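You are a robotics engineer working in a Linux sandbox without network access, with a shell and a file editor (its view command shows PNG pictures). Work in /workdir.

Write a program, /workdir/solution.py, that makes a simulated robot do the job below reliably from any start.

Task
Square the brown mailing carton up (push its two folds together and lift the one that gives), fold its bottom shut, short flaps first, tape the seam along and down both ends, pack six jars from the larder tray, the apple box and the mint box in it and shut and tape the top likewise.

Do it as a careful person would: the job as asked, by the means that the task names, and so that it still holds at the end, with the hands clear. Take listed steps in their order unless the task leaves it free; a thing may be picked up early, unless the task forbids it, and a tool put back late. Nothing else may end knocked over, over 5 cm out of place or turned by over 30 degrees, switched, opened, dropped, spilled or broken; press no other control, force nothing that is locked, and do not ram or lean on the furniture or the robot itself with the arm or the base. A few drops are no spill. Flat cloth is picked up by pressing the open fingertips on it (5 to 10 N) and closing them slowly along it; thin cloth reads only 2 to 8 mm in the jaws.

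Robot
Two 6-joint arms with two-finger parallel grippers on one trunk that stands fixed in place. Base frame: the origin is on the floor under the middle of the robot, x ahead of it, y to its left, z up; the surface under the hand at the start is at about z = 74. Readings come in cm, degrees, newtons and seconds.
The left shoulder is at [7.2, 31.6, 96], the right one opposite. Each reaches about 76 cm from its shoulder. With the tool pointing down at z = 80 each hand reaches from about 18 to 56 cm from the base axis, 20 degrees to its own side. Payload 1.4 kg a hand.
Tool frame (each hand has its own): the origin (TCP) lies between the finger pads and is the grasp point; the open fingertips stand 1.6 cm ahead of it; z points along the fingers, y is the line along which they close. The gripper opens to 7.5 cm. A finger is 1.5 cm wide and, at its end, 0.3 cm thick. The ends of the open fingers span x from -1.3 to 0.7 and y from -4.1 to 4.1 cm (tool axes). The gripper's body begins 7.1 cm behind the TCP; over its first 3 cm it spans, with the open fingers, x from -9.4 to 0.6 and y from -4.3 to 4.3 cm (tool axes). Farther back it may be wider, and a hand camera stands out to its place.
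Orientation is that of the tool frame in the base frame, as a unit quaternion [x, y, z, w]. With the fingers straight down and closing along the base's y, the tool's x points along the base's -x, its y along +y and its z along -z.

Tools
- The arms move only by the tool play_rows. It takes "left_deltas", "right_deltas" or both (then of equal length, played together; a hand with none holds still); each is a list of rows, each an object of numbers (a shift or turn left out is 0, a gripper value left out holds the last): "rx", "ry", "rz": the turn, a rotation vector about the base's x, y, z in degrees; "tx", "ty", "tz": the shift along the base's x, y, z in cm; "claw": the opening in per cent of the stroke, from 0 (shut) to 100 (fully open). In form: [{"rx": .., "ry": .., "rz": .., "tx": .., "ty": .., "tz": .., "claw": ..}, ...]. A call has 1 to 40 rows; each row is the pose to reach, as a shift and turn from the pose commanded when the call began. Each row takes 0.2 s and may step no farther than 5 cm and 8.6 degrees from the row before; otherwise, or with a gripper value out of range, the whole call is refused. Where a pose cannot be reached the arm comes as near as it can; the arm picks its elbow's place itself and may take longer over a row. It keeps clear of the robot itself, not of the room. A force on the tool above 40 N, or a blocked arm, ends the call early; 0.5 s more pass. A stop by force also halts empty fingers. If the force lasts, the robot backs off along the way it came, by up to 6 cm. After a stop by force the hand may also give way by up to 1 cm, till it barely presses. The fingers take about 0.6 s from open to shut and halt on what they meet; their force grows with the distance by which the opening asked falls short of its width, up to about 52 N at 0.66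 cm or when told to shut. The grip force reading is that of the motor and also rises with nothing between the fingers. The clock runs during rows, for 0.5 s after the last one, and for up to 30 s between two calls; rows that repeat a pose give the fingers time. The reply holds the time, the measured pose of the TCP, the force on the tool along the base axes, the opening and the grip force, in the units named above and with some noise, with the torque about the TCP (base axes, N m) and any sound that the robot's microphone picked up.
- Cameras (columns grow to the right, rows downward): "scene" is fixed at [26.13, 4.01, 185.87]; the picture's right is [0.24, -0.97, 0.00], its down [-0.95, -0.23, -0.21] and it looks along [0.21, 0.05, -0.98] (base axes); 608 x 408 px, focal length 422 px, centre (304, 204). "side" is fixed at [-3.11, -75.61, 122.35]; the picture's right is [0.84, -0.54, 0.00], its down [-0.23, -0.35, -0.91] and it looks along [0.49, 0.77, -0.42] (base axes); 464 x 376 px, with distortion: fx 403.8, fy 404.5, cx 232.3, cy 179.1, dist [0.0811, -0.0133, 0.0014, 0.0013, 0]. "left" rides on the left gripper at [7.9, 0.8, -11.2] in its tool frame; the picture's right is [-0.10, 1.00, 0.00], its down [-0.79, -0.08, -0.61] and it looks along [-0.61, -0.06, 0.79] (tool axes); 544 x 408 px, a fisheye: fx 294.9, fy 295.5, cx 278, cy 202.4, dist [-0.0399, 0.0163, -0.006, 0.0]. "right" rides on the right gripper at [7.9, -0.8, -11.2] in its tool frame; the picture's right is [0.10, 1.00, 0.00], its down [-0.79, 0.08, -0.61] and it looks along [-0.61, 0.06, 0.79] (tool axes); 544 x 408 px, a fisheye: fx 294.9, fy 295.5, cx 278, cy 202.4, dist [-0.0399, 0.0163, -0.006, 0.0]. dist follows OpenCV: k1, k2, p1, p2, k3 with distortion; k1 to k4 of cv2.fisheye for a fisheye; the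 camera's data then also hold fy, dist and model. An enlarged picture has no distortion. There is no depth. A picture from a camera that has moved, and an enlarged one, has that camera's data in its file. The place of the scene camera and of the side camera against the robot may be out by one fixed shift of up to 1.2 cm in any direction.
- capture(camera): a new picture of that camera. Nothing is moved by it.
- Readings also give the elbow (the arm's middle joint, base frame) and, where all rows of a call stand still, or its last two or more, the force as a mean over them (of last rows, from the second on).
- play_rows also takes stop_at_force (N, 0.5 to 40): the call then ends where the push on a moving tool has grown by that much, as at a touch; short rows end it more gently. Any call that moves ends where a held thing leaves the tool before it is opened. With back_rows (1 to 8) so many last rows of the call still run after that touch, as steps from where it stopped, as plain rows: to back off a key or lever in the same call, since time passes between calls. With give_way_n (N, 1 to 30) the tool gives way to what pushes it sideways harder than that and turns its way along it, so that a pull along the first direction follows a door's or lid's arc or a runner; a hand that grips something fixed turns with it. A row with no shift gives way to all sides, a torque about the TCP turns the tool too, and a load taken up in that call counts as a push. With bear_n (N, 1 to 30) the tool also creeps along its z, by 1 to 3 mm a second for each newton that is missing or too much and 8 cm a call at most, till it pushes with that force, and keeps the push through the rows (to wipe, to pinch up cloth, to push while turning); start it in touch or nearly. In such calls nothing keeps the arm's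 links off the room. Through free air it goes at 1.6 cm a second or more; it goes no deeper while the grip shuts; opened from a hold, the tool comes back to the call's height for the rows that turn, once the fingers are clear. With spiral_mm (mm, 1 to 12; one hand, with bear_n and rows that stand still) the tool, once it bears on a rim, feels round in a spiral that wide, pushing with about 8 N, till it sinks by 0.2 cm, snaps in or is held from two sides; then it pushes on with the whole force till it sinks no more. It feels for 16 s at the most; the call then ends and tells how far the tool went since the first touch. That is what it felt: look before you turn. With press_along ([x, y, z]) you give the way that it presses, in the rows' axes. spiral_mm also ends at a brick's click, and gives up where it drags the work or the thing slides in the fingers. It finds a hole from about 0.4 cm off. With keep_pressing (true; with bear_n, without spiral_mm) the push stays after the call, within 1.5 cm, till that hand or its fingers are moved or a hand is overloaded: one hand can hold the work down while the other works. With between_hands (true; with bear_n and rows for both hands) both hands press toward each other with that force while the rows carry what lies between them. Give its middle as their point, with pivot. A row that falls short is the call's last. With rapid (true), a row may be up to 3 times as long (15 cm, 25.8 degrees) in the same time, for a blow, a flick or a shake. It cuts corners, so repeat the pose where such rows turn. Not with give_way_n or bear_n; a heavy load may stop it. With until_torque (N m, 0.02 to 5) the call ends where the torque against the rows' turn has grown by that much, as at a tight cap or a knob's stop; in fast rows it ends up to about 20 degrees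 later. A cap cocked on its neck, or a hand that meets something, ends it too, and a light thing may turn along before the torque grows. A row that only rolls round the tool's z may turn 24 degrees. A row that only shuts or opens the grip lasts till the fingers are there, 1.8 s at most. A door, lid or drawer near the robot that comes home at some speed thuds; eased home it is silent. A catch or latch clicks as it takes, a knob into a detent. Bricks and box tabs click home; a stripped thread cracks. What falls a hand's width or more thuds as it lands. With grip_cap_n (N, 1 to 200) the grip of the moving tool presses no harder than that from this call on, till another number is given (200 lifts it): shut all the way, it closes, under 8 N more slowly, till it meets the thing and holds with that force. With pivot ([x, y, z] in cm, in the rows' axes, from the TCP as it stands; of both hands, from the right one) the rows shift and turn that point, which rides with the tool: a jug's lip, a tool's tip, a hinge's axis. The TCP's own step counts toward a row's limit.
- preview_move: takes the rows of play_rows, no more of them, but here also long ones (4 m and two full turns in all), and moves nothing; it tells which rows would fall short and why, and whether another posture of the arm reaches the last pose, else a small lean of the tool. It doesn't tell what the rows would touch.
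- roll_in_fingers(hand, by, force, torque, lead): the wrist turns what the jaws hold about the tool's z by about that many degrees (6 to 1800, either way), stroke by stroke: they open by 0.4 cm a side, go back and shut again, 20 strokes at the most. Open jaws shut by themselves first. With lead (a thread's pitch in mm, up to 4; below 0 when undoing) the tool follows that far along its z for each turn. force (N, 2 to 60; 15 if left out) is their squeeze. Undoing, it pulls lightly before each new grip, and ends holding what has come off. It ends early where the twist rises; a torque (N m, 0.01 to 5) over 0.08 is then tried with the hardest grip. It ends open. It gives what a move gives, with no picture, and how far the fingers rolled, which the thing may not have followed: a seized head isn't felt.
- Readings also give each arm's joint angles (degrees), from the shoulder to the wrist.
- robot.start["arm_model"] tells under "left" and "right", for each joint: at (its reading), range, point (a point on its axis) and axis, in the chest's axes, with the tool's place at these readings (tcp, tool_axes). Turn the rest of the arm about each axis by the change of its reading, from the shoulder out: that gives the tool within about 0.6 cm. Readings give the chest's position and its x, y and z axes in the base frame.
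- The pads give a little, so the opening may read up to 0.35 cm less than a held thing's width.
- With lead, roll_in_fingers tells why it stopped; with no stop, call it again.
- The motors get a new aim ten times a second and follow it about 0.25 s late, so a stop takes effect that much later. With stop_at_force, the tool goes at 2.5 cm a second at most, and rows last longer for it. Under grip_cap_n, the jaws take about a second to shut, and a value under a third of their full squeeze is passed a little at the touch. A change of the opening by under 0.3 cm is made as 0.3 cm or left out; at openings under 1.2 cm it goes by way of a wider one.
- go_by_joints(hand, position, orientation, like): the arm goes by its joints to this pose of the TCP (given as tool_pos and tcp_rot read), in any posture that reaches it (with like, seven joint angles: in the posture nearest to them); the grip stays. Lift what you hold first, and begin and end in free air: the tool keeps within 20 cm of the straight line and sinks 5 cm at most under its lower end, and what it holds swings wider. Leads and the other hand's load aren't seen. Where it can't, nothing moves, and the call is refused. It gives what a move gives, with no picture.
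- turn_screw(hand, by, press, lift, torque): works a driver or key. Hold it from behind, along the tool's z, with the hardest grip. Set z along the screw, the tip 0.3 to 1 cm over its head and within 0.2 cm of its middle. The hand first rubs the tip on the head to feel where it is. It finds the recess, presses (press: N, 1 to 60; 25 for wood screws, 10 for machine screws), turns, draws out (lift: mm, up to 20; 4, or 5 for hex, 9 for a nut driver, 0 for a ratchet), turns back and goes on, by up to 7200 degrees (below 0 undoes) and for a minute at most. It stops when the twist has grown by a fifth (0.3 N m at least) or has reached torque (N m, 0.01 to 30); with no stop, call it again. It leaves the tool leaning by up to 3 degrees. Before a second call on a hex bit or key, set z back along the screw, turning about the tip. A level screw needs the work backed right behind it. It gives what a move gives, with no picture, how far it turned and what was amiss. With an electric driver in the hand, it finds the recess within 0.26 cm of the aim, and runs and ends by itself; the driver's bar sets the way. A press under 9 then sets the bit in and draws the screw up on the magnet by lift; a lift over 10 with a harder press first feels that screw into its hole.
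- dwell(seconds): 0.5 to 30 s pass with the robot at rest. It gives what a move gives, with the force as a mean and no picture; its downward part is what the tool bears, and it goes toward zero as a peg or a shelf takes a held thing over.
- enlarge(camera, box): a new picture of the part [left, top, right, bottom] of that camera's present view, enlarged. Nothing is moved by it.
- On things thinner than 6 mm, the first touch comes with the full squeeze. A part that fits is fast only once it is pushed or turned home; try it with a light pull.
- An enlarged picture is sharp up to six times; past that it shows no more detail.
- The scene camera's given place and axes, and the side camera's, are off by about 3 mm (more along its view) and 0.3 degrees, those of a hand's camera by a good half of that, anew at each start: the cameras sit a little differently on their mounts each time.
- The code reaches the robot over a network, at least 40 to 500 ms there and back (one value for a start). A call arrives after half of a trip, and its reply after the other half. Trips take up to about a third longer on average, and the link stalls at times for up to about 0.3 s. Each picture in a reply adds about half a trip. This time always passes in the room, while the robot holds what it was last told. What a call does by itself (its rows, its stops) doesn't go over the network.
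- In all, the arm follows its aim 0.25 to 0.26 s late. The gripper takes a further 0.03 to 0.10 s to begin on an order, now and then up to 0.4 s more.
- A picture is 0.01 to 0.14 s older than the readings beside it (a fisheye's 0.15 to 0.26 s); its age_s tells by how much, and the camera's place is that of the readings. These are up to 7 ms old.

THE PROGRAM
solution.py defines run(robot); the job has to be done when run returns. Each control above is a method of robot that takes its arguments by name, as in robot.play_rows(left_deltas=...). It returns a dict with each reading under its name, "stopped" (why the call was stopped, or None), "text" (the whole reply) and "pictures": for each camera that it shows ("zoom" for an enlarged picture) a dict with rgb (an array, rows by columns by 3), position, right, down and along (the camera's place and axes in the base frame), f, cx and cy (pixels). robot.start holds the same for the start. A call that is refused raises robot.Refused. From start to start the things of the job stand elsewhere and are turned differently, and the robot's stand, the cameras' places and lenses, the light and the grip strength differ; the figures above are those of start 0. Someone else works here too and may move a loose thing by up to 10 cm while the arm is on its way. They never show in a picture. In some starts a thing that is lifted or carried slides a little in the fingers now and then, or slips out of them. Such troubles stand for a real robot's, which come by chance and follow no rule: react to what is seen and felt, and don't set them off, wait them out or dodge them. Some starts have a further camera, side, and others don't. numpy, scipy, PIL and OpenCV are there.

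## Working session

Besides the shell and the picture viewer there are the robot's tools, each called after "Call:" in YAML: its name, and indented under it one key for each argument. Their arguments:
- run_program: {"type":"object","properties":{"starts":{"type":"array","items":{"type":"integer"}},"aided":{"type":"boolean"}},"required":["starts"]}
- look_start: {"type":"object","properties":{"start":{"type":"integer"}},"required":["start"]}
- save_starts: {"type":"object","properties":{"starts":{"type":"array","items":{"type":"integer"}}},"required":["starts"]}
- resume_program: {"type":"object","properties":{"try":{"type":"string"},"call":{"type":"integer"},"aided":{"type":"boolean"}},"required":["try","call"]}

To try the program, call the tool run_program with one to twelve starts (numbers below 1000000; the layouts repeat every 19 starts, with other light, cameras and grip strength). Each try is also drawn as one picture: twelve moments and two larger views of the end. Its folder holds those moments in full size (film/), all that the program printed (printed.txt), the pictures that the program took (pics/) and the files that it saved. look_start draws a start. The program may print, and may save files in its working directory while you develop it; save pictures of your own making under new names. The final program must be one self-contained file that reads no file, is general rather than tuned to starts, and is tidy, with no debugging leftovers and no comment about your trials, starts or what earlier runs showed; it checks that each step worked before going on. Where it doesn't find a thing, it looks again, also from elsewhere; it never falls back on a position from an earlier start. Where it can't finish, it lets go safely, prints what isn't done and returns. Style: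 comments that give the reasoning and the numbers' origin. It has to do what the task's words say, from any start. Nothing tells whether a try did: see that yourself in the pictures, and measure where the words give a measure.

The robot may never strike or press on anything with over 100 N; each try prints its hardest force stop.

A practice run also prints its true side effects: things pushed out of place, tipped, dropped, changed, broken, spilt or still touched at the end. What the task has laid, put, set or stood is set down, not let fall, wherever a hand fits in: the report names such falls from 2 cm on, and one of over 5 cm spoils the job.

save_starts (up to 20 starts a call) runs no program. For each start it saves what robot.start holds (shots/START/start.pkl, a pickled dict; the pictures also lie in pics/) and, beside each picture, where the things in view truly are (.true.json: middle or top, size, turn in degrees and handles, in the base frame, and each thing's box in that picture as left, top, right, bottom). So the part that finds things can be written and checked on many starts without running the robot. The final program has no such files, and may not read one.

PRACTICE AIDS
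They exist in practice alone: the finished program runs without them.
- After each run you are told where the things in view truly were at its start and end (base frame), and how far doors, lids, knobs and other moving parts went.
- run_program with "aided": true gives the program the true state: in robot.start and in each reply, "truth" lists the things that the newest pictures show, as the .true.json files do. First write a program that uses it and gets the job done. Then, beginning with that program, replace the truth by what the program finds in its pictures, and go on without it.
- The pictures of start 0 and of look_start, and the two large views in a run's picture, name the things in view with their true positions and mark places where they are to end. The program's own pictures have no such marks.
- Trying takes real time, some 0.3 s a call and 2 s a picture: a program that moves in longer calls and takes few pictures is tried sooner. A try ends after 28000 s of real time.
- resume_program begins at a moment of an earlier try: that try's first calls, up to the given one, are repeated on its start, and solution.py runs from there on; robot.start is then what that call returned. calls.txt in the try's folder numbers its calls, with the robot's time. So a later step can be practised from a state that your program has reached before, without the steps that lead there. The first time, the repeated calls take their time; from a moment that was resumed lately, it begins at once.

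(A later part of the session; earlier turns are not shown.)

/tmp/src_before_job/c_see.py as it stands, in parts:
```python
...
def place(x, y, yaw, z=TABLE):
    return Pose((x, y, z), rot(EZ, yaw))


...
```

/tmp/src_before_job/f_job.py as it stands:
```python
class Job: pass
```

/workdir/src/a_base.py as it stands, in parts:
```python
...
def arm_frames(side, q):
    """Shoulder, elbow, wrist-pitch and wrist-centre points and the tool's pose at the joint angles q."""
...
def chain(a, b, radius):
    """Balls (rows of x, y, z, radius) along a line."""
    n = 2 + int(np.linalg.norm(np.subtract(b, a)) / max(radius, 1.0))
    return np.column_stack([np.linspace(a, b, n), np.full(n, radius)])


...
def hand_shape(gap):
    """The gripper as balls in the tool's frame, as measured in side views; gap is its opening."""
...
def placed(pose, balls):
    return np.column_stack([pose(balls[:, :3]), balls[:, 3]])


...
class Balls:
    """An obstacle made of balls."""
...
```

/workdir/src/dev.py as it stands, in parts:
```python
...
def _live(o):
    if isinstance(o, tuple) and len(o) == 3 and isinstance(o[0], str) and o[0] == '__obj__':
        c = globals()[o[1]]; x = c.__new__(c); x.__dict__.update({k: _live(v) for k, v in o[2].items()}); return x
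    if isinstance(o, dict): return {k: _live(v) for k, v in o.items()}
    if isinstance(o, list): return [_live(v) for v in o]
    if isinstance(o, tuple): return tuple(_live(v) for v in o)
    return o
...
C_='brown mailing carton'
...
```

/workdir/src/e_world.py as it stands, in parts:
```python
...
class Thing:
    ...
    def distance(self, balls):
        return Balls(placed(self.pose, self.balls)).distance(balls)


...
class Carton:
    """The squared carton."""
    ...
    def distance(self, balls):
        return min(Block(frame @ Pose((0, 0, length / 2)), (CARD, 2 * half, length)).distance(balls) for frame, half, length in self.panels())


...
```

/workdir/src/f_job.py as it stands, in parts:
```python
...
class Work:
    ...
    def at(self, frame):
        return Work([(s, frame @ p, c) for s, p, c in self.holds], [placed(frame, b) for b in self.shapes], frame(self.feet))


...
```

```bash
cd /workdir; grep -v "^CHECK" runs/055_start19/printed.txt | cut -c1-190 | sed 's/array(//g; s/play_rows STOPPED: stopped in//' | head -150
```

```text
===== 0 survey call 0 t 0
corner [ 18.55 -56.05] off [ 0.4 -0.1  0. ] {'gun': ([45.9, -23.7], 8), 'jar 0': ([36.9, 32.3], 0), 'jar 1': ([44.8, 32.2], 0), 'jar 2': ([52.8, 40.7], 0), 'jar 3': ([52.7, 32.2], 0), 'jar 4
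===== 1 plan call 37 t 56
[37] 56s margins 2.05 1.77 2.01
flat (41.8 6.0 3) lane (41.5 -1.5 5) standing (42.0 -6.0 130) upright (40.0 -1.0 118) cpu 13
===== 2 clear_gun call 38 t 70
[40] 74s search gun fisheye ('moved', [0.4, 0.1])) ('err', [ 0.49, -0.09,  0.  ]), 0.5)
[44] 82s gun park 2.36
flat (41.8 6.0 3) lane (41.5 -1.5 5) standing (42.0 -6.0 130) upright (40.0 -1.0 118) parking (26.0 -42.0 60) cpu 1
===== 3 square call 50 t 98
[53] 108s flat moved [0. 0.] 0.0 at [41.79  5.96] 3.0
[60] 117s flat moved [-0.04 -0.02] 0.0 at [41.46 -1.52] 5.0
[63] 122s flat moved [0. 0.] 0.0 at [41.46 -1.52] 5.0
[74] 139s shrunk {'left': np.float64(-0.2181080964421369), 'right': np.float64(0.1280758557857098)} 36.73 1.08
[79] 147s tube moved [ 0.19 -0.12] 0.0 theta 90.9
[89] 177s tube moved [ 0.32 -2.81] 2.0 theta 91.1
===== 4 stand call 90 t 179
[92] 187s tube moved [0. 0.] -0.0 theta 91.1
[100] 210s carton moved [0.22 0.36] -0.0 at [41.6 -6.1] 130 flaps [None, 0, None, 0] th 89.3 F [-2. -0. -2.] [1. 0. 0.]
===== 5 fold call 101 t 212
[103] 217s carton moved [0. 0.] -0.0 at [41.6 -6.1] 130 flaps [None, 0, 0, 0] th 89.3 F [ 1.  0. -1.] [2. 1. 0.]
[107] 228s carton moved [0.85 0.07] -0.0 at [41.  -5.5] 130 flaps [0, 60, 0, 0] th 88.3 F [ 0. -1. -0.] [ 1.  0. -1.]
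[109] 235s carton moved [0. 0.] -0.0 at [41.  -5.5] 130 flaps [0, 60, 0, 0] th 88.3 F [-1. -0.  0.] [0. 1. 1.]
[113] 246s carton moved [-1.34 -0.05] -0.0 at [41.9 -6.5] 130 flaps [57, 60, 0, 0] th 87.7 F [-0. -1. -0.] [-3. -2. -2.]
[117] 255s carton moved [ 0.22 -0.04] -1.0 at [41.8 -6.3] 129 flaps [98, 91, 0, 0] th 87.7 F [-0.  1. -1.] [-1.  0.  4.]
  [120] | the right forearm leant on something, up to 5 N
[121] 262s carton moved [ 0.14 -0.15] 2.0 at [41.8 -6.1] 131 flaps [99, 92, 51, 0] th 87.9 F [2. 2. 6.] [ 0. -0.  4.]
[124] 270s carton moved [ 0.14 -0.14] 1.0 at [41.8 -5.9] 132 flaps [90, 90, 90, -1] th 88.2 F [-0. -0.  7.] [3. 1. 1.]
[130] 280s carton moved [-0.07 -0.07] 0.0 at [41.9 -5.9] 132 flaps [90, 90, 90, -1] th 88.2 F [-1.  1. -1.] [-1. -1. 22.]
[134] 288s carton moved [ 0.13 -1.06] 0.0 at [42.6 -5.1] 132 flaps [90, 90, 90, 39] th 88.2 F [-1. -0.  7.] [-0.  0. 17.]
===== 6 tape call 138 t 296
[140] 302s search gun fisheye ('moved', [-0.17, -0.37])) ('err', [-0.1 ,  0.06,  0.  ]), 1.1)
[145] 310s carton moved [-0.03  0.56] 0.0 at [42.2 -5.5] 132 flaps [90, None, 90, 90] th 88.1 F [ 0.  1. 25.] [-0.  0. -6.]
[147] 316s carton moved [0. 0.] 0.0 at [42.2 -5.5] 132 flaps [90, None, 90, 90] th 88.1 F [-0.  0. 25.] [-3. -0. -3.]
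[148] 319s roller [-13.4   -0.14  -4.78]
  [149] | heard: rip
[149] 320s roller [-12.32   0.05  -5.02]
  [150] | heard: rip
[150] 323s roller [-11.99   0.05  -0.78]
[151] 326s roller [-10.18  -0.24   1.98]
  [152] | heard: rip
[152] 328s roller [-10.11   0.32   0.88]
  [153] | heard: rip, rip
[153] 331s roller [-3.01  0.05  0.83]
  [158] | heard: rip, rip, rip
[158] 342s roller [10.06  0.23  0.84]
[159] 346s roller [13.39 -0.24 -1.01]
  [160] | heard: rip
[160] 347s roller [12.05  0.27 -0.65]
  [161] | heard: rip
[161] 350s roller [12.02  0.22 -4.92]
[162] 351s roller [12.05  0.3  -4.99]
  [163] | heard: snap
[163] 353s roller [12.34  0.1  -4.82]
[164] 355s roller [16.26 -0.34 -4.7 ]
[167] 364s roller [-6.26  0.14  6.04]
[173] 380s carton moved [-0.09  0.2 ] 1.0 at [42.1 -5.7] 133 flaps [None, None, None, 90] th 88.1 F [ 1.  0. -0.] [ 0. -1. -2.]
===== 7 turn_over call 174 t 382
[176] 387s carton moved [0. 0.] 0.0 at [42.1 -5.7] 133 flaps [90, None, 90, 90] th 88.1 F [0. 1. 0.] [ 0. -0.  0.]
[178] 394s carton moved [0. 0.] 0.0 at [42.1 -5.7] 133 flaps [90, 90, None, None] th 88.1 F [-0. -0.  0.] [-2.  1.  0.]
[191] 421s carton moved [ 2.73 -1.14] -7.0 at [39.7  1.9] 111 flaps [34, 1, None, None] th 88.1 F [-1. -1. -0.] [1. 0. 0.]
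===== 8 pack call 192 t 423
[194] 425s search jar 0 fisheye ('moved', [ 0.07, -0.  ])) ('err', [0.01, 0.1 , 0.  ]), -90.0)
[199] 433s carton moved [0. 0.] 0.0 at [39.7  1.9] 111 flaps [34, None, 0, None] th 88.1 F [ 3.  0. -2.] [-0.  0.  0.]
[206] 451s packed jar 0 [8.  4.5 7.6]
[208] 454s search jar 5 fisheye ('moved', [ 0.02, -0.03])) ('err', [0.02, 0.14, 0.  ]), -81.0)
[213] 462s carton moved [7.3  0.14] -6.0 at [37.   8.7] 105 flaps [76, None, 0, None] th 88.1 F [-2.  1. -3.] [ 1. -0. -0.]
[220] 481s packed jar 5 [ 3.3 -4.7  7.6]
[222] 486s search jar 1 fisheye ('moved', [-0.02, -0.01])) ('err', [-0.13,  0.04,  0.  ]), -81.0)
[227] 494s carton moved [1.73 0.05] 5.0 at [36.5 10.4] 110 flaps [76, None, 0, None] th 88.1 F [ 1. -1. -3.] [ 0. -0. -1.]
[234] 511s packed jar 1 [ 8.2 -1.6  7.6]
[236] 514s search jar 4 fisheye ('moved', [-0.32, -0.07])) ('err', [-0.38,  0.05,  0.  ]), 81.0)
[241] 522s carton moved [ 0.06 -0.13] 0.0 at [36.6 10.5] 110 flaps [114, None, -1, None] th 88.1 F [ 2.  1. -3.] [ 0. -0. -0.]
  [244]  row 2 (left hand): the force on the tool changed by as much as was asked; the c
  [245]  row 6 (left hand): the force on the tool passed its limit at 44 N (the readings
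[248] 538s packed jar 4 [2.8 1.9 7.6]
[250] 541s search jar 3 fisheye ('moved', [-0.01,  0.02])) ('err', [-0.06,  0.04,  0.  ]), 81.0)
[255] 549s carton moved [0. 0.] 0.0 at [36.6 10.5] 110 flaps [112, None, -1, None] th 88.1 F [-1. -1. -3.] [ 0. -0. -1.]
  [258]  row 3 (left hand): the force on the tool changed by as much as was asked; the c
  [259]  row 8 (left hand): the force on the tool passed its limit at 48 N (the readings
[262] 568s packed jar 3 [-1.9 -2.1  7.6]
[264] 572s search jar 2 fisheye ('moved', [0.08, 0.06])) ('err', [0.09, 0.18, 0.  ]), -90.0)
[269] 580s carton moved [0. 0.] 0.0 at [36.6 10.5] 110 flaps [110, None, -1, None] th 88.1 F [-3. -0. -2.] [ 0. -0. -0.]
  [271]  row 7 (left hand): the force on the tool passed its limit at 44 N (the readings
  [272]  row 1 (left hand): the force on the tool changed by as much as was asked; the c
  [273]  row 7 (left hand): the force on the tool passed its limit at 48 N (the readings
  [276]  row 4 (left hand): the held thing left the tool; the commanded pose is now the 
  [276] | heard: thud
[276] 597s packed jar 2 [-2.6  4.7  7.6]
[279] 605s search apple box fisheye ('moved', [-0.03, -0.06])) ('err', [-0.22, -0.19,  0.  ]), -0.3)
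[284] 614s carton moved [-0.23  0.03] 1.0 at [36.6 10.2] 111 flaps [108, None, -1, None] th 88.1 F [ 0.  1. -0.] [-0.  0. -1.]
  [287] LIMIT right room -24.5 at row 4/5 [42.24  3.73 82.85] [ 51.  79.  14.  94. 101. -60.]
  [287]  row 4 (right hand): the force on the tool changed by as much as was asked; the 
  [288] LIMIT right room -22.6 at row 9/11 [42.24  3.73 81.75] [ 51.  81.  14.  93. 100. -60.]
  [289] LIMIT right room -22.6 at row 0/3 [42.24  3.73 81.75] [ 51.  81.  14.  93. 100. -60.]
  [290] LIMIT right room -39.0 at row 3/4 [42.24  3.73 89.05] [ 51.  73.  14. 101. 100. -60.]
  [291] LIMIT right room -24.9 at row 0/5 [41.29  3.93 91.26] [ 52.  70.  14.  99. 101. -59.]
[291] 634s packed apple box [-7.9 -2.9  8.2]
[293] 640s search mint box fisheye ('moved', [0.  , 0.05])) ('err', [-0.06, -0.11,  0.  ]), 0.0)
[297] 649s nearer [ 54.   -39.62  81.2 ] 2.02
[304] 666s search mint box fisheye ('moved', [-0.02,  0.01])) ('err', [-0.22, -0.1 ,  0.  ]), -0.4)
[309] 675s carton moved [ 0.16 -0.22] -1.0 at [36.8 10.5] 110 flaps [96, None, -2, None] th 88.1 F [-1. -0. -1.] [-1. -1. -2.]
  [312]  row 4 (right hand): the force on the tool changed by as much as was asked; the 
  [315] LIMIT right room -13.9 at row 3/4 [36.62  2.16 89.02] [ 48.  71.  14. 101.  91. -10.]
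  [316] LIMIT right room -5.7 at row 0/5 [36.3   2.58 91.26] [ 48.  61.  27.  94.  91. -10.]
[316] 694s packed mint box [-7.6  2.8  8.2]
===== 9 fold call 317 t 695
  [318] LIMIT right room -3.2 at row 10/12 [41.74 -2.27 94.78] [ 53.  56.  40.  91. 122. -52.]
[319] 698s carton moved [0. 0.] 0.0 at [36.8 10.5] 110 flaps [None, -2, -1, -1] th 88.1 F [-0. -0.  0.] [2. 1. 1.]
  [321] LIMIT right room -28.4 at row 12/27 [38.86  5.26 87.59] [ 60.  78.  14.  99. 119. -43.]
  [322] LIMIT right room -38.6 at row 7/8 [39.18  4.61 93.37] [ 60.  72.  14. 106. 121. -44.]
[323] 709s carton moved [ 0.21 -1.78] 9.0 at [38.4 11.3] 119 flaps [96, 28, -1, -1] th 88.1 F [-0. -0.  0.] [-0. -0. -1.]
  [324] LIMIT right room -20.3 at row 7/9 [43.45  2.71 94.09] [ 55.  71.  14.  99. 123. -60.]
[325] 712s carton moved [0. 0.] -0.0 at [38.4 11.3] 119 flaps [96, 28, -1, -1] th 88.1 F [0. 0. 0.] [-2. -2.  0.]
  [326] LIMIT right room -14.3 at row 0/1 [43.45  2.71 92.19] [ 55.  72.  14.  97. 123. -59.]
  [327] LIMIT right room -25.4 at row 9/27 [41.4   6.29 88.12] [ 59.  78.  14.  94. 120. -55.]
  [328] LIMIT right room -36.5 at row 7/8 [41.66  5.86 93.37] [ 59.  72.  14. 100. 123. -55.]
[329] 722s carton moved [0. 0.] -0.0 at [38.4 11.3] 119 flaps [96, 29, -1, -1] th 88.1 F [ 1. -0.  0.] [ 0. -0. -1.]
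  [330] LIMIT right room -20.8 at row 0/2 [43.38  2.83 94.02] [ 55.  71.  14.  99. 123. -59.]
[331] 724s carton moved [0. 0.] -0.0 at [38.4 11.3] 119 flaps [96, 29, -1, -1] th 88.1 F [-0.  1. -1.] [0. 1. 0.]
  [332] LIMIT right room -14.9 at row 0/1 [43.38  2.83 92.12] [ 55.  73.  14.  97. 123. -59.]
  [333] LIMIT right room -25.4 at row 9/27 [41.37  6.32 88.04] [ 59.  78.  14.  94. 120. -55.]
  [334] LIMIT right room -36.5 at row 7/8 [41.66  5.86 93.37] [ 59.  72.  14. 100. 123. -55.]
[335] 735s carton moved [0. 0.] -0.0 at [38.4 11.3] 119 flaps [96, 29, -1, -1] th 88.1 F [ 0.  1. -1.] [ 0.  2. -1.]
FAILED fold a short flap does not fold
[337] T : C [44.7, 15.1, 79.0] yaw -61 tilt 90; backT=-1; backW=92; frontT=-1; leftT=96; rightT=29; rightW=88
```

View /workdir/runs/055_start19/film.png

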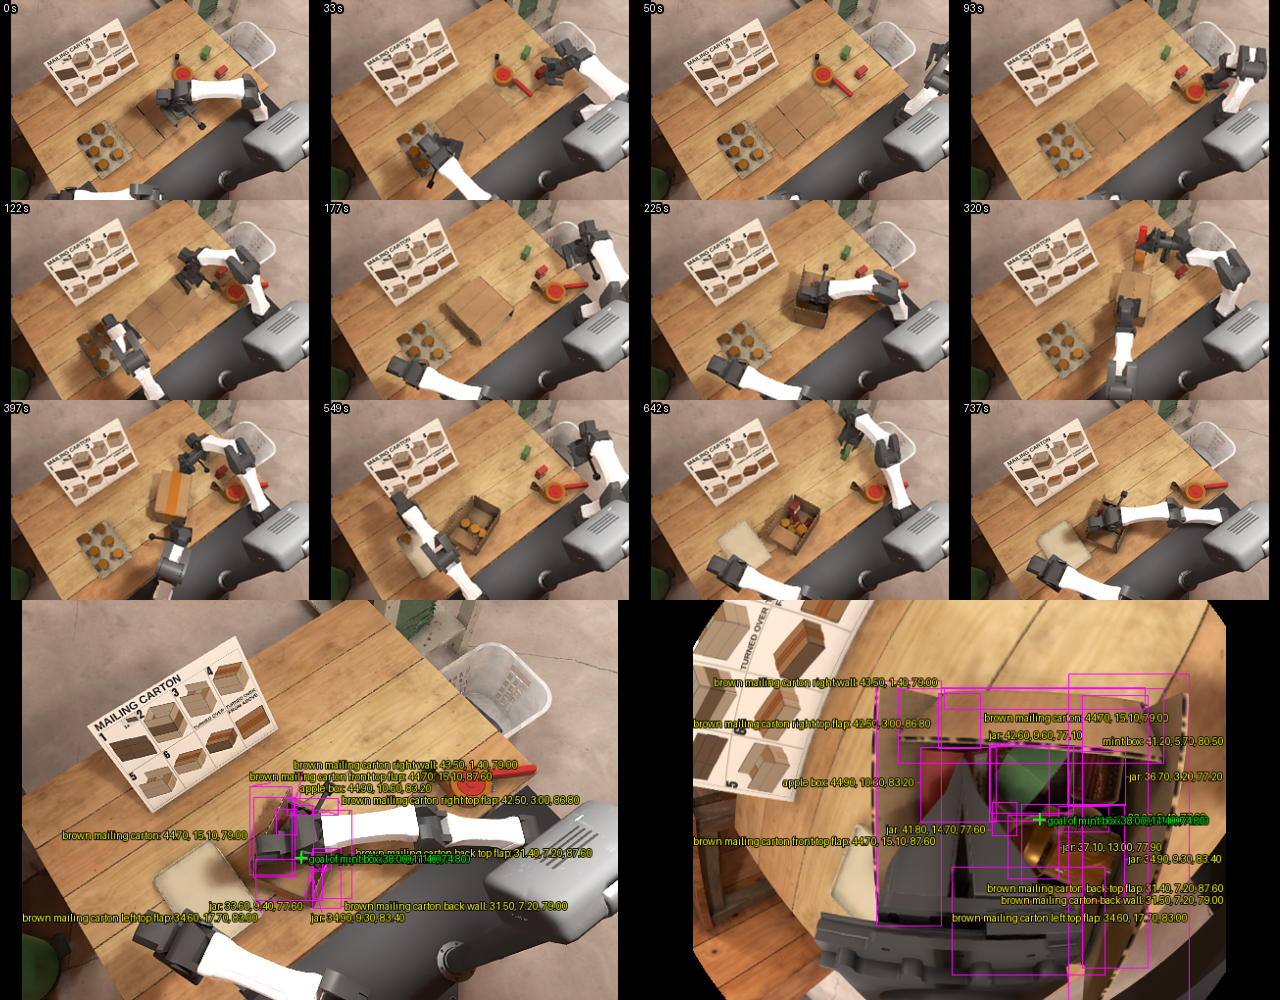

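```bash
cd /workdir && cat > log.sh <<'E'
#!/bin/bash
# log.sh run [from-stage-regex] [n]
grep -v "^CHECK\|^corner\|moved \[ *-\?0\. \+-\?0\. *\]" runs/$1/printed.txt | sed 's/array(//g; s/play_rows STOPPED: stopped in//; s/np.float64//g; s/carton moved/C/; s/the force on the tool //; s/ F \[.*//' | cut -c1-150 | sed -n "/${2:-=====}/,\$p" | head -${3:-150}
E
chmod +x log.sh; ./log.sh 055_start28 | grep -v "heard: rip" | head -125
```

```text
===== 0 survey call 0 t 0
===== 1 plan call 41 t 43
[41] 43s margins 2.1 1.77 2.22
flat (49.4 0.9 -23) lane (47.5 -6.0 -15) standing (44.0 -7.0 122) upright (42.0 0.0 122) cpu 8
===== 2 clear_gun call 42 t 52
[44] 56s search gun fisheye NONE 
[47] 61s search gun scene ('moved', [-0.04,  0.03])) 
[51] 72s gun park 2.69
flat (49.4 0.9 -23) lane (47.5 -6.0 -15) standing (44.0 -7.0 122) upright (42.0 0.0 122) parking (38.0 -48.0 50) cpu 1
===== 3 square call 57 t 84
[67] 100s flat moved [-0.09 -0.27] 2.0 at [47.35 -6.24] -13.0
[82] 118s shrunk {'left': (-0.23437564470766858), 'right': (0.16874575479040743)} 36.6 0.91
[87] 125s tube moved [0.44 0.31] 0.0 theta 91.2
[97] 153s tube moved [-0.05 -3.22] 1.0 theta 92.0
===== 4 stand call 98 t 154
[108] 182s C [-0.37 -0.19] -0.0 at [44.4 -7.2] 122 flaps [None, 0, None, 0] th 90.1
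===== 5 fold call 109 t 184
[115] 198s C [ 0.48 -0.18] -0.0 at [44.3 -6.7] 122 flaps [0, 60, -1, 0] th 89.5
[121] 214s C [-1.39  0.04] -0.0 at [45.  -7.9] 122 flaps [55, 60, -1, 0] th 89.5
[125] 222s C [0.33 0.18] -1.0 at [44.6 -7.7] 121 flaps [99, 92, -1, 0] th 89.2
  [128]  row 7 (left hand): the held thing left the tool; the commanded pose is now the 
  [129]  row 2 (left hand): the held thing left the tool; the commanded pose is now the 
  [130]  row 2 (left hand): the held thing left the tool; the commanded pose is now the 
[132] 231s C [0.27 0.04] 1.0 at [44.5 -7.5] 122 flaps [100, 94, 50, 0] th 88.1
[135] 238s C [ 0.08 -0.11] 2.0 at [44.5 -7.4] 124 flaps [90, 90, 90, 0] th 87.5
[141] 246s C [-0.03 -0.22] -0.0 at [44.7 -7.3] 124 flaps [90, 90, 90, 0] th 87.5
[145] 252s C [ 0.05 -1.  ] -0.0 at [45.5 -6.7] 124 flaps [90, 90, 90, 44] th 87.4
===== 6 tape call 149 t 260
[151] 266s search gun fisheye ('moved', [-0.09, -0.07])) ('err', [-0.18, -0.36,  0.  ]), 0.8)
[156] 272s C [0.03 0.58] -0.0 at [45. -7.] 124 flaps [90, None, 90, 90] th 87.4
[159] 280s roller [-13.41  -0.23  -4.73]
[160] 281s roller [-12.47  -0.    -4.68]
[161] 283s roller [-11.92  -0.02  -0.73]
[162] 286s roller [-10.24  -0.2    2.38]
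[163] 287s roller [-10.08   0.12   1.53]
[164] 289s roller [-10.19   0.29   1.13]
[165] 291s roller [-2.94  0.31  1.16]
[170] 301s roller [9.8  0.35 1.02]
  [171]  row 12 (left hand): the arm was blocked (hand on something outside); the comman
  [171] | the left forearm leant on something, up to 28 N
[171] 304s roller [11.68  1.38 -0.01]
[172] 305s roller [14.25 -1.42 -0.63]
[173] 306s roller [13.37 -0.3  -1.25]
[174] 308s roller [11.33  0.65 -1.06]
[175] 310s roller [11.34  0.4  -3.84]
[176] 311s roller [11.36  0.24 -3.92]
  [177] | heard: snap
[177] 312s roller [11.09  0.32 -3.74]
[178] 314s roller [16.   -0.45 -3.8 ]
[181] 323s roller [-6.54 -0.32  7.32]
[187] 338s C [-0.9   0.41] 3.0 at [45.2 -8. ] 127 flaps [None, 90, None, 90] th 87.4
===== 7 turn_over call 188 t 339
[205] 374s C [ -4.49 -14.54] 5.0 at [56.7  3.9] 127 flaps [2, None, None, None] th 87.5
===== 8 pack call 206 t 375
[208] 378s search jar 0 fisheye ('moved', [-0.18, -0.08])) ('err', [-0.41, -0.2 ,  0.  ]), -90.0)
  [216] LIMIT left room -41.3 at row 4/5 [48.11  7.6  82.25] [25. 80. 13. 97. 86. 18.]
  [216]  row 4 (left hand): changed by as much as was asked; the c
  [217] LIMIT left room -39.6 at row 11/13 [48.11  7.6  81.15] [25. 82. 13. 95. 86. 18.]
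  [218] LIMIT left room -39.6 at row 0/3 [48.11  7.6  81.15] [25. 82. 13. 95. 86. 18.]
  [219] LIMIT left room -55.0 at row 3/4 [48.11  7.6  88.45] [ 25.  74.  13. 103.  86.  18.]
  [220] LIMIT left room -41.3 at row 0/5 [48.31  7.57 90.66] [ 25.  71.  13. 100.  86.  18.]
[220] 403s packed jar 0 [8.  4.5 7.6]
[222] 406s search jar 4 fisheye ('moved', [-0.18,  0.02])) ('err', [-0.38, -0.03,  0.  ]), -81.0)
[227] 413s C [5.74 0.37] -6.0 at [53.   8.3] 121 flaps [20, None, -1, None] th 87.5
  [233] LIMIT left room -2.8 at row 3/4 [55.39 13.71 88.44] [ 25.  68.  23.  89.  98. -90.]
[234] 429s packed jar 4 [ 3.3 -4.7  7.6]
[236] 434s search jar 1 fisheye ('moved', [-0.34,  0.05])) ('err', [-0.56, -0.07,  0.  ]), -81.0)
[240] 440s nearer [52.   28.95 81.  ] 2.05
[247] 453s search jar 1 fisheye ('moved', [-0.04, -0.14])) ('err', [-0.38, -0.21,  0.  ]), -81.0)
[252] 460s C [-0.1  -0.17] 0.0 at [53.2  8.3] 121 flaps [20, None, -2, None] th 87.5
  [258] LIMIT left room -13.2 at row 3/4 [50.16 16.32 88.42] [ 21.  72.  13.  98.  92. -32.]
  [259] LIMIT left room -1.7 at row 0/5 [50.02 15.7  90.66] [ 21.  61.  29.  90.  92. -32.]
[259] 477s packed jar 1 [ 8.2 -1.6  7.6]
[261] 480s search jar 5 fisheye ('moved', [-0.52, -0.14])) ('err', [-0.69, -0.2 ,  0.  ]), 81.0)
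[265] 486s nearer [56.   35.22 81.  ] 2.65
[272] 498s search jar 5 fisheye ('moved', [ 0.  , -0.08])) ('err', [-0.44, -0.17,  0.  ]), 81.0)
[277] 504s C [ 0.32 -0.56] 3.0 at [53.5  8.8] 124 flaps [19, None, -1, None] th 87.5
  [280]  row 3 (left hand): changed by as much as was asked; the c
  [281]  row 10 (left hand): passed its limit at 48 N (the reading
[284] 519s packed jar 5 [2.8 1.9 7.6]
[286] 522s search jar 2 fisheye ('moved', [-0.22,  0.02])) ('err', [-0.39, -0.11,  0.  ]), 81.0)
[290] 528s nearer [58.   28.91 81.  ] 1.82
[297] 542s search jar 2 fisheye ('moved', [-0.21,  0.08])) ('err', [-0.76, -0.03,  0.  ]), 81.0)
[302] 548s C [-0.03  0.14] -0.0 at [53.4  8.7] 124 flaps [19, None, -1, None] th 87.5
  [305] LIMIT left room -32.9 at row 4/5 [56.38  8.69 82.11] [ 22.  78.  13.  90.  74. -95.]
  [305]  row 3 (left hand): changed by as much as was asked; the c
  [306] LIMIT left room -30.8 at row 13/15 [56.38  8.69 81.01] [ 22.  80.  13.  88.  74. -95.]
  [307] LIMIT left room -30.8 at row 0/3 [56.38  8.69 81.01] [ 22.  80.  13.  88.  74. -95.]
  [308] LIMIT left room -48.7 at row 3/4 [56.38  8.69 88.31] [ 22.  72.  13.  96.  74. -95.]
  [309] LIMIT left room -32.9 at row 0/5 [55.7   8.9  90.52] [ 22.  69.  13.  95.  74. -95.]
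[309] 566s packed jar 2 [-1.9 -2.1  7.6]
[311] 571s search jar 3 fisheye ('moved', [-0.22, -0.16])) ('err', [-0.37, -0.27,  0.  ]), -90.0)
[315] 578s nearer [56.   35.15 81.  ] 2.22
[322] 595s search jar 3 fisheye ('moved', [0.6 , 0.07])) ('err', [-0.04, -0.2 ,  0.  ]), -90.0)
  [330] LIMIT left room -29.8 at row 4/5 [50.63  3.88 82.19] [27. 79. 13. 87. 90. 40.]
  [330]  row 4 (left hand): changed by as much as was asked; the c
  [330] | left hand out of reach, approached as far as the arm can: row 4 (row 4: the arm can't take that pose from this posture; short by 0.8 cm and 
  [331] LIMIT left room -27.8 at row 9/11 [50.63  3.88 81.09] [27. 80. 13. 85. 90. 40.]
  [331]  row 10 (left hand): passed its limit at 45 N (the reading
  [332] LIMIT left room -8.6 at row 0/3 [50.83  4.12 85.44] [27. 73. 17. 83. 90. 40.]
  [333] LIMIT left room -45.2 at row 1/2 [50.63  3.88 88.39] [27. 73. 13. 93. 90. 40.]
  [333]  row 2 (left hand): the held thing left the tool; the commanded pose is now the 
[334] 621s packed jar 3 [-2.6  4.7  7.6]
[337] 628s search apple box fisheye ('moved', [0.17, 0.26])) ('err', [-0.  , -0.34,  0.  ]), 0.4)
  [345] LIMIT right room -114.5 at row 4/5 [60.31  3.64 82.85] [ 39.  81.  13.  83.  99. -80.]
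  [346] LIMIT right room -114.0 at row 0/4 [60.31  3.64 82.48] [ 39.  81.  13.  83.  99. -80.]
  [347] LIMIT right room -112.9 at row 0/3 [60.31  3.64 81.75] [ 39.  82.  13.  82.  99. -80.]
  [348] LIMIT right room -127.2 at row 3/4 [60.31  3.64 89.05] [ 39.  75.  13.  89.  99. -80.]
  [349] LIMIT right room -100.7 at row 0/6 [59.17  3.65 90.73] [ 40.  73.  13.  85. 100. -79.]
[349] 654s packed apple box [-7.9 -2.9  8.2]
[351] 660s search mint box fisheye ('moved', [ 5.86, -3.54])) ('err', [ 5.78, -4.2 ,  0.  ]), 87.8)
[353] 662s search mint box fisheye NONE 
  [355]  row 14 (right hand): the arm was blocked; the commanded pose is now the measure
[356] 668s search mint box scene ('moved', [-5.86,  3.55])) ('err', [-0.08, -0.66,  0.  ]), 0.8)
  [357] | right hand out of reach, approached as far as the arm can: row 1 (row 1: joint 3, 4 at its end (1 is at the shoulder); short by 3.1 cm and 3
[358] 669s search mint box fisheye ('moved', [2.31, 0.11])) ('err', [ 2.22, -0.55,  0.  ]), 0.6)
  [359] | right hand out of reach, approached as far as the arm can: row 1 (row 1: joint 3, 4 at its end (1 is at the shoulder); short by 4.1 cm and 4
[360] 671s search mint box fisheye NONE 
  [362] | right hand out of reach, approached as far as the arm can: row 1 (row 1: joint 4 at its end (1 is at the shoulder); short by 1.1 cm and 1.0 
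[363] 673s search mint box scene ('moved', [-2.3 , -0.12])) ('err', [-0.08, -0.67,  0.  ]), 0.9)
  [364] | right hand out of reach, approached as far as the arm can: row 1 (row 1: joint 4 at its end (1 is at the shoulder); short by 3.6 cm and 2.0 
[365] 674s search mint box fisheye NONE 
  [367] | right hand out of reach, approached as far as the arm can: row 1 (row 1: joint 4 at its end (1 is at the shoulder); short by 2.2 cm and 2.0 
[368] 677s search mint box scene ('moved', [-0.01,  0.01])) ('err', [-0.09, -0.66,  0.  ]), 0.8)
  [369] | right hand out of reach, approached as far as the arm can: row 1 (row 1: joint 4 at its end (1 is at the shoulder); short by 1.6 cm and 1.0 
```

View /workdir/runs/055_start28/film.png

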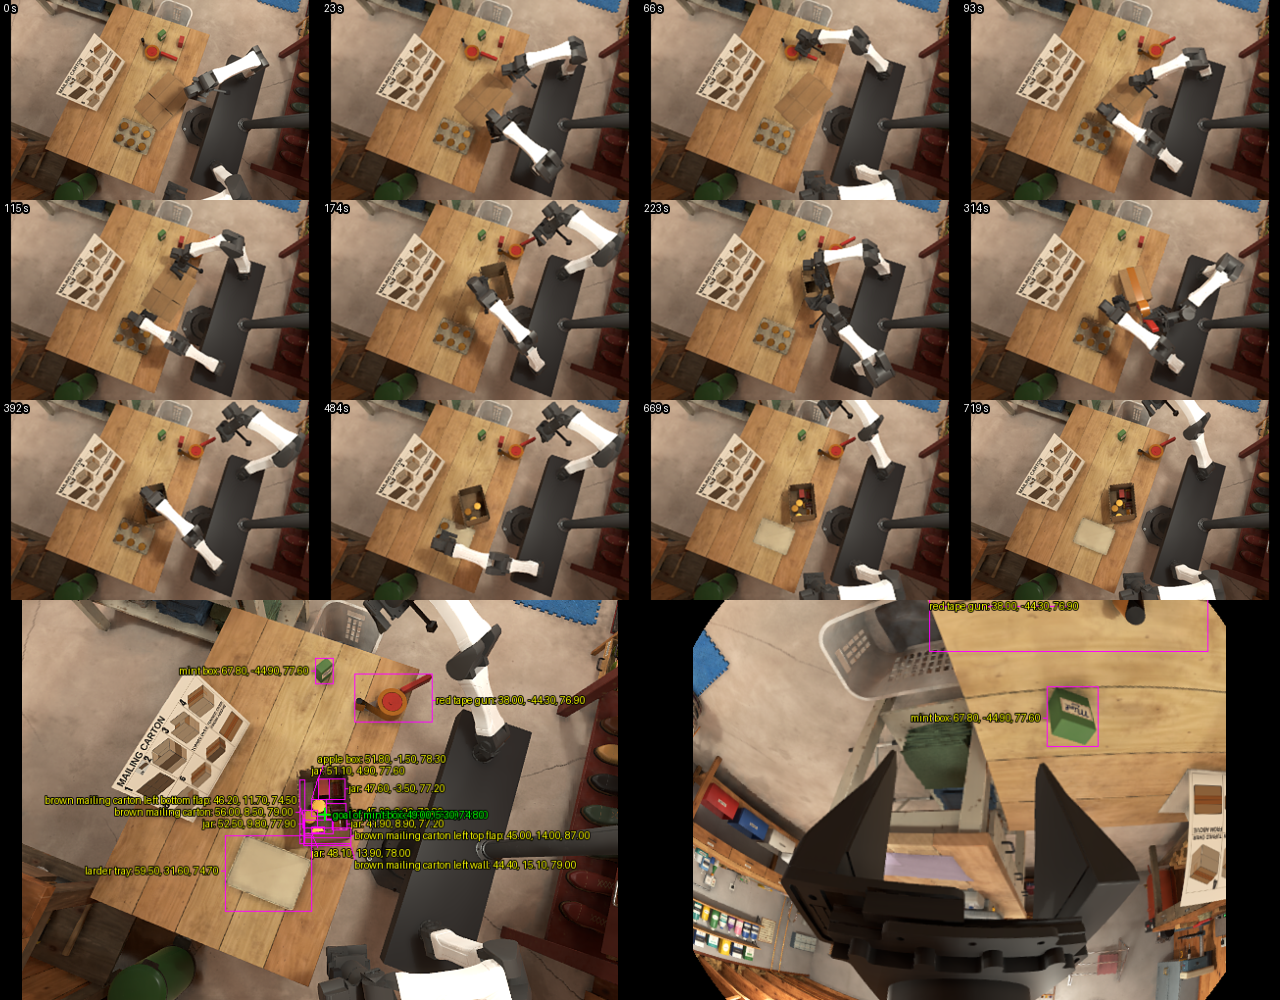

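```bash
cd /workdir && cat > sv.py <<'E'
"""sv.py run lo hi [q] : tips, forces and the carton's truth"""
exec(open('/workdir/off.py').read())
run,lo,hi=sys.argv[1],int(sys.argv[2]),int(sys.argv[3])
with open(f'/workdir/runs/{run}/states.pkl','rb') as f:
    while True:
        try: n,arms,T=pickle.load(f)
        except EOFError: break
        if not lo<=n<=hi: continue
        arms=_live(arms); o=[]
        for s,a in arms.items():
            if len(sys.argv)>4:
                if s[0] in sys.argv[4]: o.append('%s at %s aim %s q %s g%.2f F%s'%(s[0],a.at.p.round(1),a.aim.p.round(1),a.q.round(0),a.gap,a.force.round(0)))
            else: o.append('%s %s F%s'%(s[0],a.at(a.contact).round(1),a.force.round(0)))
        C={x['name'][len(C_)+1:]:x for x in T if x['name'].startswith(C_)}
        print(n,*o,'|',*(['%s y%.0f t%.0f'%(C['']['centre'],C['']['yaw'],C['']['tilt'])] if '' in C else []),*['%s=%.0f'%(k[0]+k.split()[1][0].upper(),x['now']) for k,x in sorted(C.items()) if 'now' in x and 'flap' in k and (len(sys.argv)>4 or 'top' in k)])
E
python3 sv.py 055_start19 178 191 | cut -c1-200; python3 sv.py 055_start28 192 205| cut -c1-200; python3 sv.py 055_start28 349 360 r | cut -c1-130
```

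```text
178 l [28.6  6.2 89.3] F[-0. -0.  0.] r [ 49.7 -21.7  88.6] F[-2.  1.  0.] | [36.1, -10.8, 86.4] y-47 t90 lT=1 rT=-0
179 l [32.1  2.7 82.9] F[0. 1. 1.] r [ 49.7 -16.3  83.1] F[ 2. -1. -1.] | [36.1, -10.8, 86.4] y-47 t90 lT=1 rT=-0
180 l [33.1  1.5 83.1] F[-1.  2.  1.] r [ 48.8 -15.3  82.8] F[ 2. -1. -1.] | [36.1, -10.7, 86.4] y-47 t90 lT=1 rT=-0
181 l [33.2  1.1 83.3] F[-7.  7. -0.] r [ 48.9 -15.2  82.9] F[ 7. -6. -1.] | [36.2, -11.5, 86.4] y-44 t90 lT=1 rT=-0
182 l [33.1  1.3 88.3] F[-3.  3. -2.] r [ 48.4 -15.1  87.7] F[ 2. -3. -0.] | [46.2, -2.3, 82.8] y-52 t102 fT=0 lT=9 rT=-0
183 l [34.4 -0.1 90.5] F[-3.  2. -1.] r [ 47.5 -14.5  88.3] F[ 3. -3. -0.] | [45.1, -1.8, 79.0] y-49 t90 bT=1 fT=0 lT=20 rT=8
184 l [37.4  8.3 90.4] F[-3.  2.  2.] r [45.2 -9.3 88.6] F[ 3. -3. -0.] | [47.0, 3.2, 79.0] y-69 t90 bT=1 fT=0 lT=20 rT=10
185 l [38.4  7.5 86.7] F[-0.  0.  6.] r [45.2 -9.1 83.5] F[ 1. -2.  1.] | [46.9, 4.1, 79.0] y-70 t90 fT=0 lT=60 rT=2
186 l [37.8  8.8 85.4] F[ 2. -2.  6.] r [ 47.  -10.5  82.7] F[ 3. -0. -1.] | [46.8, 4.1, 79.0] y-70 t90 lT=70 rT=1
187 l [36.2 11.4 84.9] F[1. 1. 6.] r [ 48.4 -13.   83. ] F[-2.  0.  1.] | [46.5, 4.8, 79.0] y-69 t90 fT=0 lT=44 rT=1
188 l [32.3 16.9 89.1] F[ 0. -1. -2.] r [ 46.8 -18.2  88.2] F[ 0.  1. -1.] | [46.5, 4.8, 79.0] y-69 t90 bT=1 lT=34 rT=1
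189 l [27.6 42.3 98.6] F[-1.  0. -1.] r [ 46.8 -18.2  88.2] F[0. 0. 0.] | [46.5, 4.8, 79.0] y-69 t90 bT=1 fT=0 rT=1
190 l [27.6 42.3 98.7] F[-1. -1. -0.] r [ 27.7 -42.2  98.6] F[1. 0. 0.] | [46.5, 4.8, 79.0] y-69 t90 lT=34 rT=1
191 l [27.6 42.3 98.7] F[-1. -1. -0.] r [ 27.7 -42.2  98.6] F[1. 0. 0.] | [46.5, 4.8, 79.0] y-69 t90 lT=34 rT=1
192 l [33.2  5.4 89.2] F[ 0. -0.  1.] r [ 50.2 -24.5  88.1] F[-2.  1.  0.] | [38.8, -12.3, 86.4] y-53 t90 lT=1
193 l [36.1  1.5 82.8] F[-0.  2.  1.] r [ 50.7 -19.   82.6] F[ 2. -2. -2.] | [38.8, -12.3, 86.4] y-53 t90 fT=0 lT=1
194 l [37.   0.3 82.6] F[-1.  2.  0.] r [ 50.  -18.   82.5] F[ 2. -3. -0.] | [38.6, -11.8, 86.4] y-54 t90 fT=0 lT=1
195 l [37.2  0.1 82.8] F[-5.  8. -1.] r [ 50.2 -18.1  82.5] F[ 4. -6.  1.] | [38.6, -12.2, 86.5] y-52 t90 fT=0 lT=1
196 l [37.1  0.2 87.8] F[-5.  7. -1.] r [ 50.1 -18.1  87.3] F[ 6. -8.  1.] | [48.7, -4.5, 89.9] y-52 t149 fT=0 lT=1
197 l [38.6 -1.4 90.4] F[ 0.  0. -2.] r [ 48.1 -16.8  88.3] F[ 2. -1. -1.] | [62.6, 8.8, 79.0] y-53 t90 bT=0 lT=2
198 l [39.   9.1 90.2] F[ 0. -0. -1.] r [46.7 -7.5 88.5] F[ 2. -0.  0.] | [62.6, 8.8, 79.0] y-53 t90 bT=0 lT=2
199 l [39.   9.1 84.8] F[ 0. -0.  1.] r [46.5 -7.3 83.2] F[ 1. -1. -1.] | [62.6, 8.8, 79.0] y-53 t90 bT=0 lT=2
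200 l [37.2 10.6 82.5] F[-0.  0.  1.] r [49.1 -8.9 82.4] F[ 1. -0. -1.] | [62.6, 8.8, 79.0] y-53 t90 bT=0 lT=2
201 l [36.  13.2 82.8] F[ 2. -1. -2.] r [ 50.6 -11.3  82.8] F[-3.  0.  1.] | [62.6, 8.8, 79.0] y-53 t90 bT=0 lT=2
202 l [33.2 17.5 89.2] F[ 0. -1. -2.] r [ 49.4 -16.7  88.1] F[ 3. -1. -1.] | [62.6, 8.8, 79.0] y-53 t90 bT=0 lT=2
203 l [27.8 42.2 98.5] F[-1. -1. -1.] r [ 49.4 -16.7  88.2] F[1. 0. 0.] | [62.6, 8.8, 79.0] y-53 t90 bT=0
204 l [27.8 42.2 98.5] F[-0. -1. -0.] r [ 27.4 -42.   98.1] F[ 1. -1.  1.] | [62.6, 8.8, 79.0] y-53 t90 lT=2
205 l [27.8 42.2 98.5] F[-0. -1. -0.] r [ 27.4 -42.   98.1] F[ 1. -1.  1.] | [62.6, 8.8, 79.0] y-53 t90 lT=2
349 r at [ 54.1   4.4 101.9] aim [53.5  3.7 99.1] q [ 45.  69.   1.  79. 105. -74.] g3.91 F[-1. -1. -2.] | [56.0, 8.5, 79.0] y-65 
350 r at [ 68.2 -45.6  90.6] aim [ 67.5 -45.6  87.7] q [-13.  80.   1.  59.  97.  15.] g7.49 F[-0. -1. -0.] | [56.0, 8.5, 79.0] y-
351 r at [ 68.2 -45.6  90.6] aim [ 67.5 -45.6  87.7] q [-13.  80.   1.  59.  97.  15.] g7.49 F[-0. -1. -0.] | [56.0, 8.5, 79.0] y-
352 r at [ 74.5 -49.1  91.8] aim [ 73.3 -49.1  87.5] q [-14.  85.   1.  36. 102.  13.] g6.38 F[-1. -0.  1.] | [56.0, 8.5, 79.0] y-
353 r at [ 74.5 -49.1  91.8] aim [ 73.3 -49.1  87.5] q [-14.  85.   1.  36. 102.  13.] g6.38 F[-1. -0.  1.] | [56.0, 8.5, 79.0] y-
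354 r at [ 74.5 -49.1  91.8] aim [ 73.3 -49.1  87.5] q [-14.  85.   1.  36. 102.  13.] g6.38 F[0. 1. 1.] | [56.0, 8.5, 79.0] y-65 
355 r at [ 52.6 -52.9 100.7] aim [ 27. -42. 100.] q [-26.  62.   1.  89.  90.  -1.] g6.38 F[-1.  1. -2.] | [56.0, 8.5, 79.0] y-65 
356 r at [ 52.6 -52.9 100.7] aim [ 52.6 -52.9 100.7] q [-26.  62.   1.  89.  90.  -1.] g6.38 F[-1.  1. -2.] | [56.0, 8.5, 79.0] y-
357 r at [ 51.5 -54.5 104. ] aim [ 67.5 -45.6  87.7] q [-26.  62.   3.  88.  90.  -1.] g7.49 F[-0. -1.  2.] | [56.0, 8.5, 79.0] y-
358 r at [ 53.  -52.7 100.5] aim [ 67.5 -45.6  87.7] q [-26.  62.   3.  88.  90.  -1.] g7.49 F[-0. -1.  2.] | [56.0, 8.5, 79.0] y-
359 r at [ 51.4 -54.4 104.9] aim [ 69.8 -45.5  87.6] q [-26.  62.   2.  88.  90.  -1.] g7.49 F[-3.  1. -2.] | [56.0, 8.5, 79.0] y-
360 r at [ 51.4 -54.4 104.9] aim [ 69.8 -45.5  87.6] q [-26.  62.   2.  88.  90.  -1.] g7.49 F[-3.  1. -2.] | [56.0, 8.5, 79.0] y-
```

```bash
cd /workdir; cat > k.py <<'E'
exec(open('off.py').read())
def st(run,k):
    with open(f'/workdir/runs/{run}/states.pkl','rb') as f:
        while True:
            n,arms,T=pickle.load(f)
            if n==k: return _live(arms)
def parts(a):
    sh,el,pi,ce,_=arm_frames(a.side,a.q)
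    return dict(hand=placed(a.at,hand_shape(round(a.gap,1))),held=placed(a.at,a.held),upper=chain(sh,el,3.6),fore=chain(el,pi,3.4),wrist=chain(pi,ce,3.6))
for run,k,C in (('055_start19',119,Carton(place(41.8,-6.3,129),17.2,(98,91,0,0))),('055_start19',120,Carton(place(41.8,-6.1,131),17.2,(98,91,51,0))),('055_start28',170,None),('055_start28',171,None),('055_start28',173,None)):
    A=st(run,k); L,R=parts(A['left']),parts(A['right'])
    print(run,k,sorted([(round(Balls(l).distance(r),1),a,b) for a,l in L.items() for b,r in R.items() if len(l) and len(r)])[:3], {b:round(C.distance(r),1) for b,r in R.items() if len(r)} if C else '',A['right'].q.round(0))
E
python3 k.py | sed 's/np.float64//g'
```

```text
055_start19 119 [((3.2), 'hand', 'hand'), ((11.3), 'wrist', 'hand'), ((13.1), 'hand', 'wrist')] {'hand': (-0.1), 'upper': (20.0), 'fore': (9.3), 'wrist': (3.0)} [22. 41. 76. 77. 58. 69.]
055_start19 120 [((3.7), 'hand', 'hand'), ((12.2), 'wrist', 'hand'), ((13.3), 'hand', 'wrist')] {'hand': (-0.1), 'upper': (20.1), 'fore': (9.2), 'wrist': (2.7)} [22. 41. 76. 77. 58. 68.]
055_start28 170 [((3.3), 'hand', 'held'), ((4.4), 'fore', 'held'), ((7.7), 'fore', 'hand')]  [ 67.   1. 123. -39. 121. -31.]
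055_start28 171 [((0.6), 'fore', 'held'), ((4.2), 'upper', 'held'), ((4.9), 'fore', 'hand')]  [ 75.  14. 118. -51. 140. -42.]
055_start28 173 [((0.9), 'fore', 'held'), ((2.1), 'upper', 'held'), ((3.7), 'hand', 'held')]  [ 77.  18. 119. -53. 131. -46.]
```

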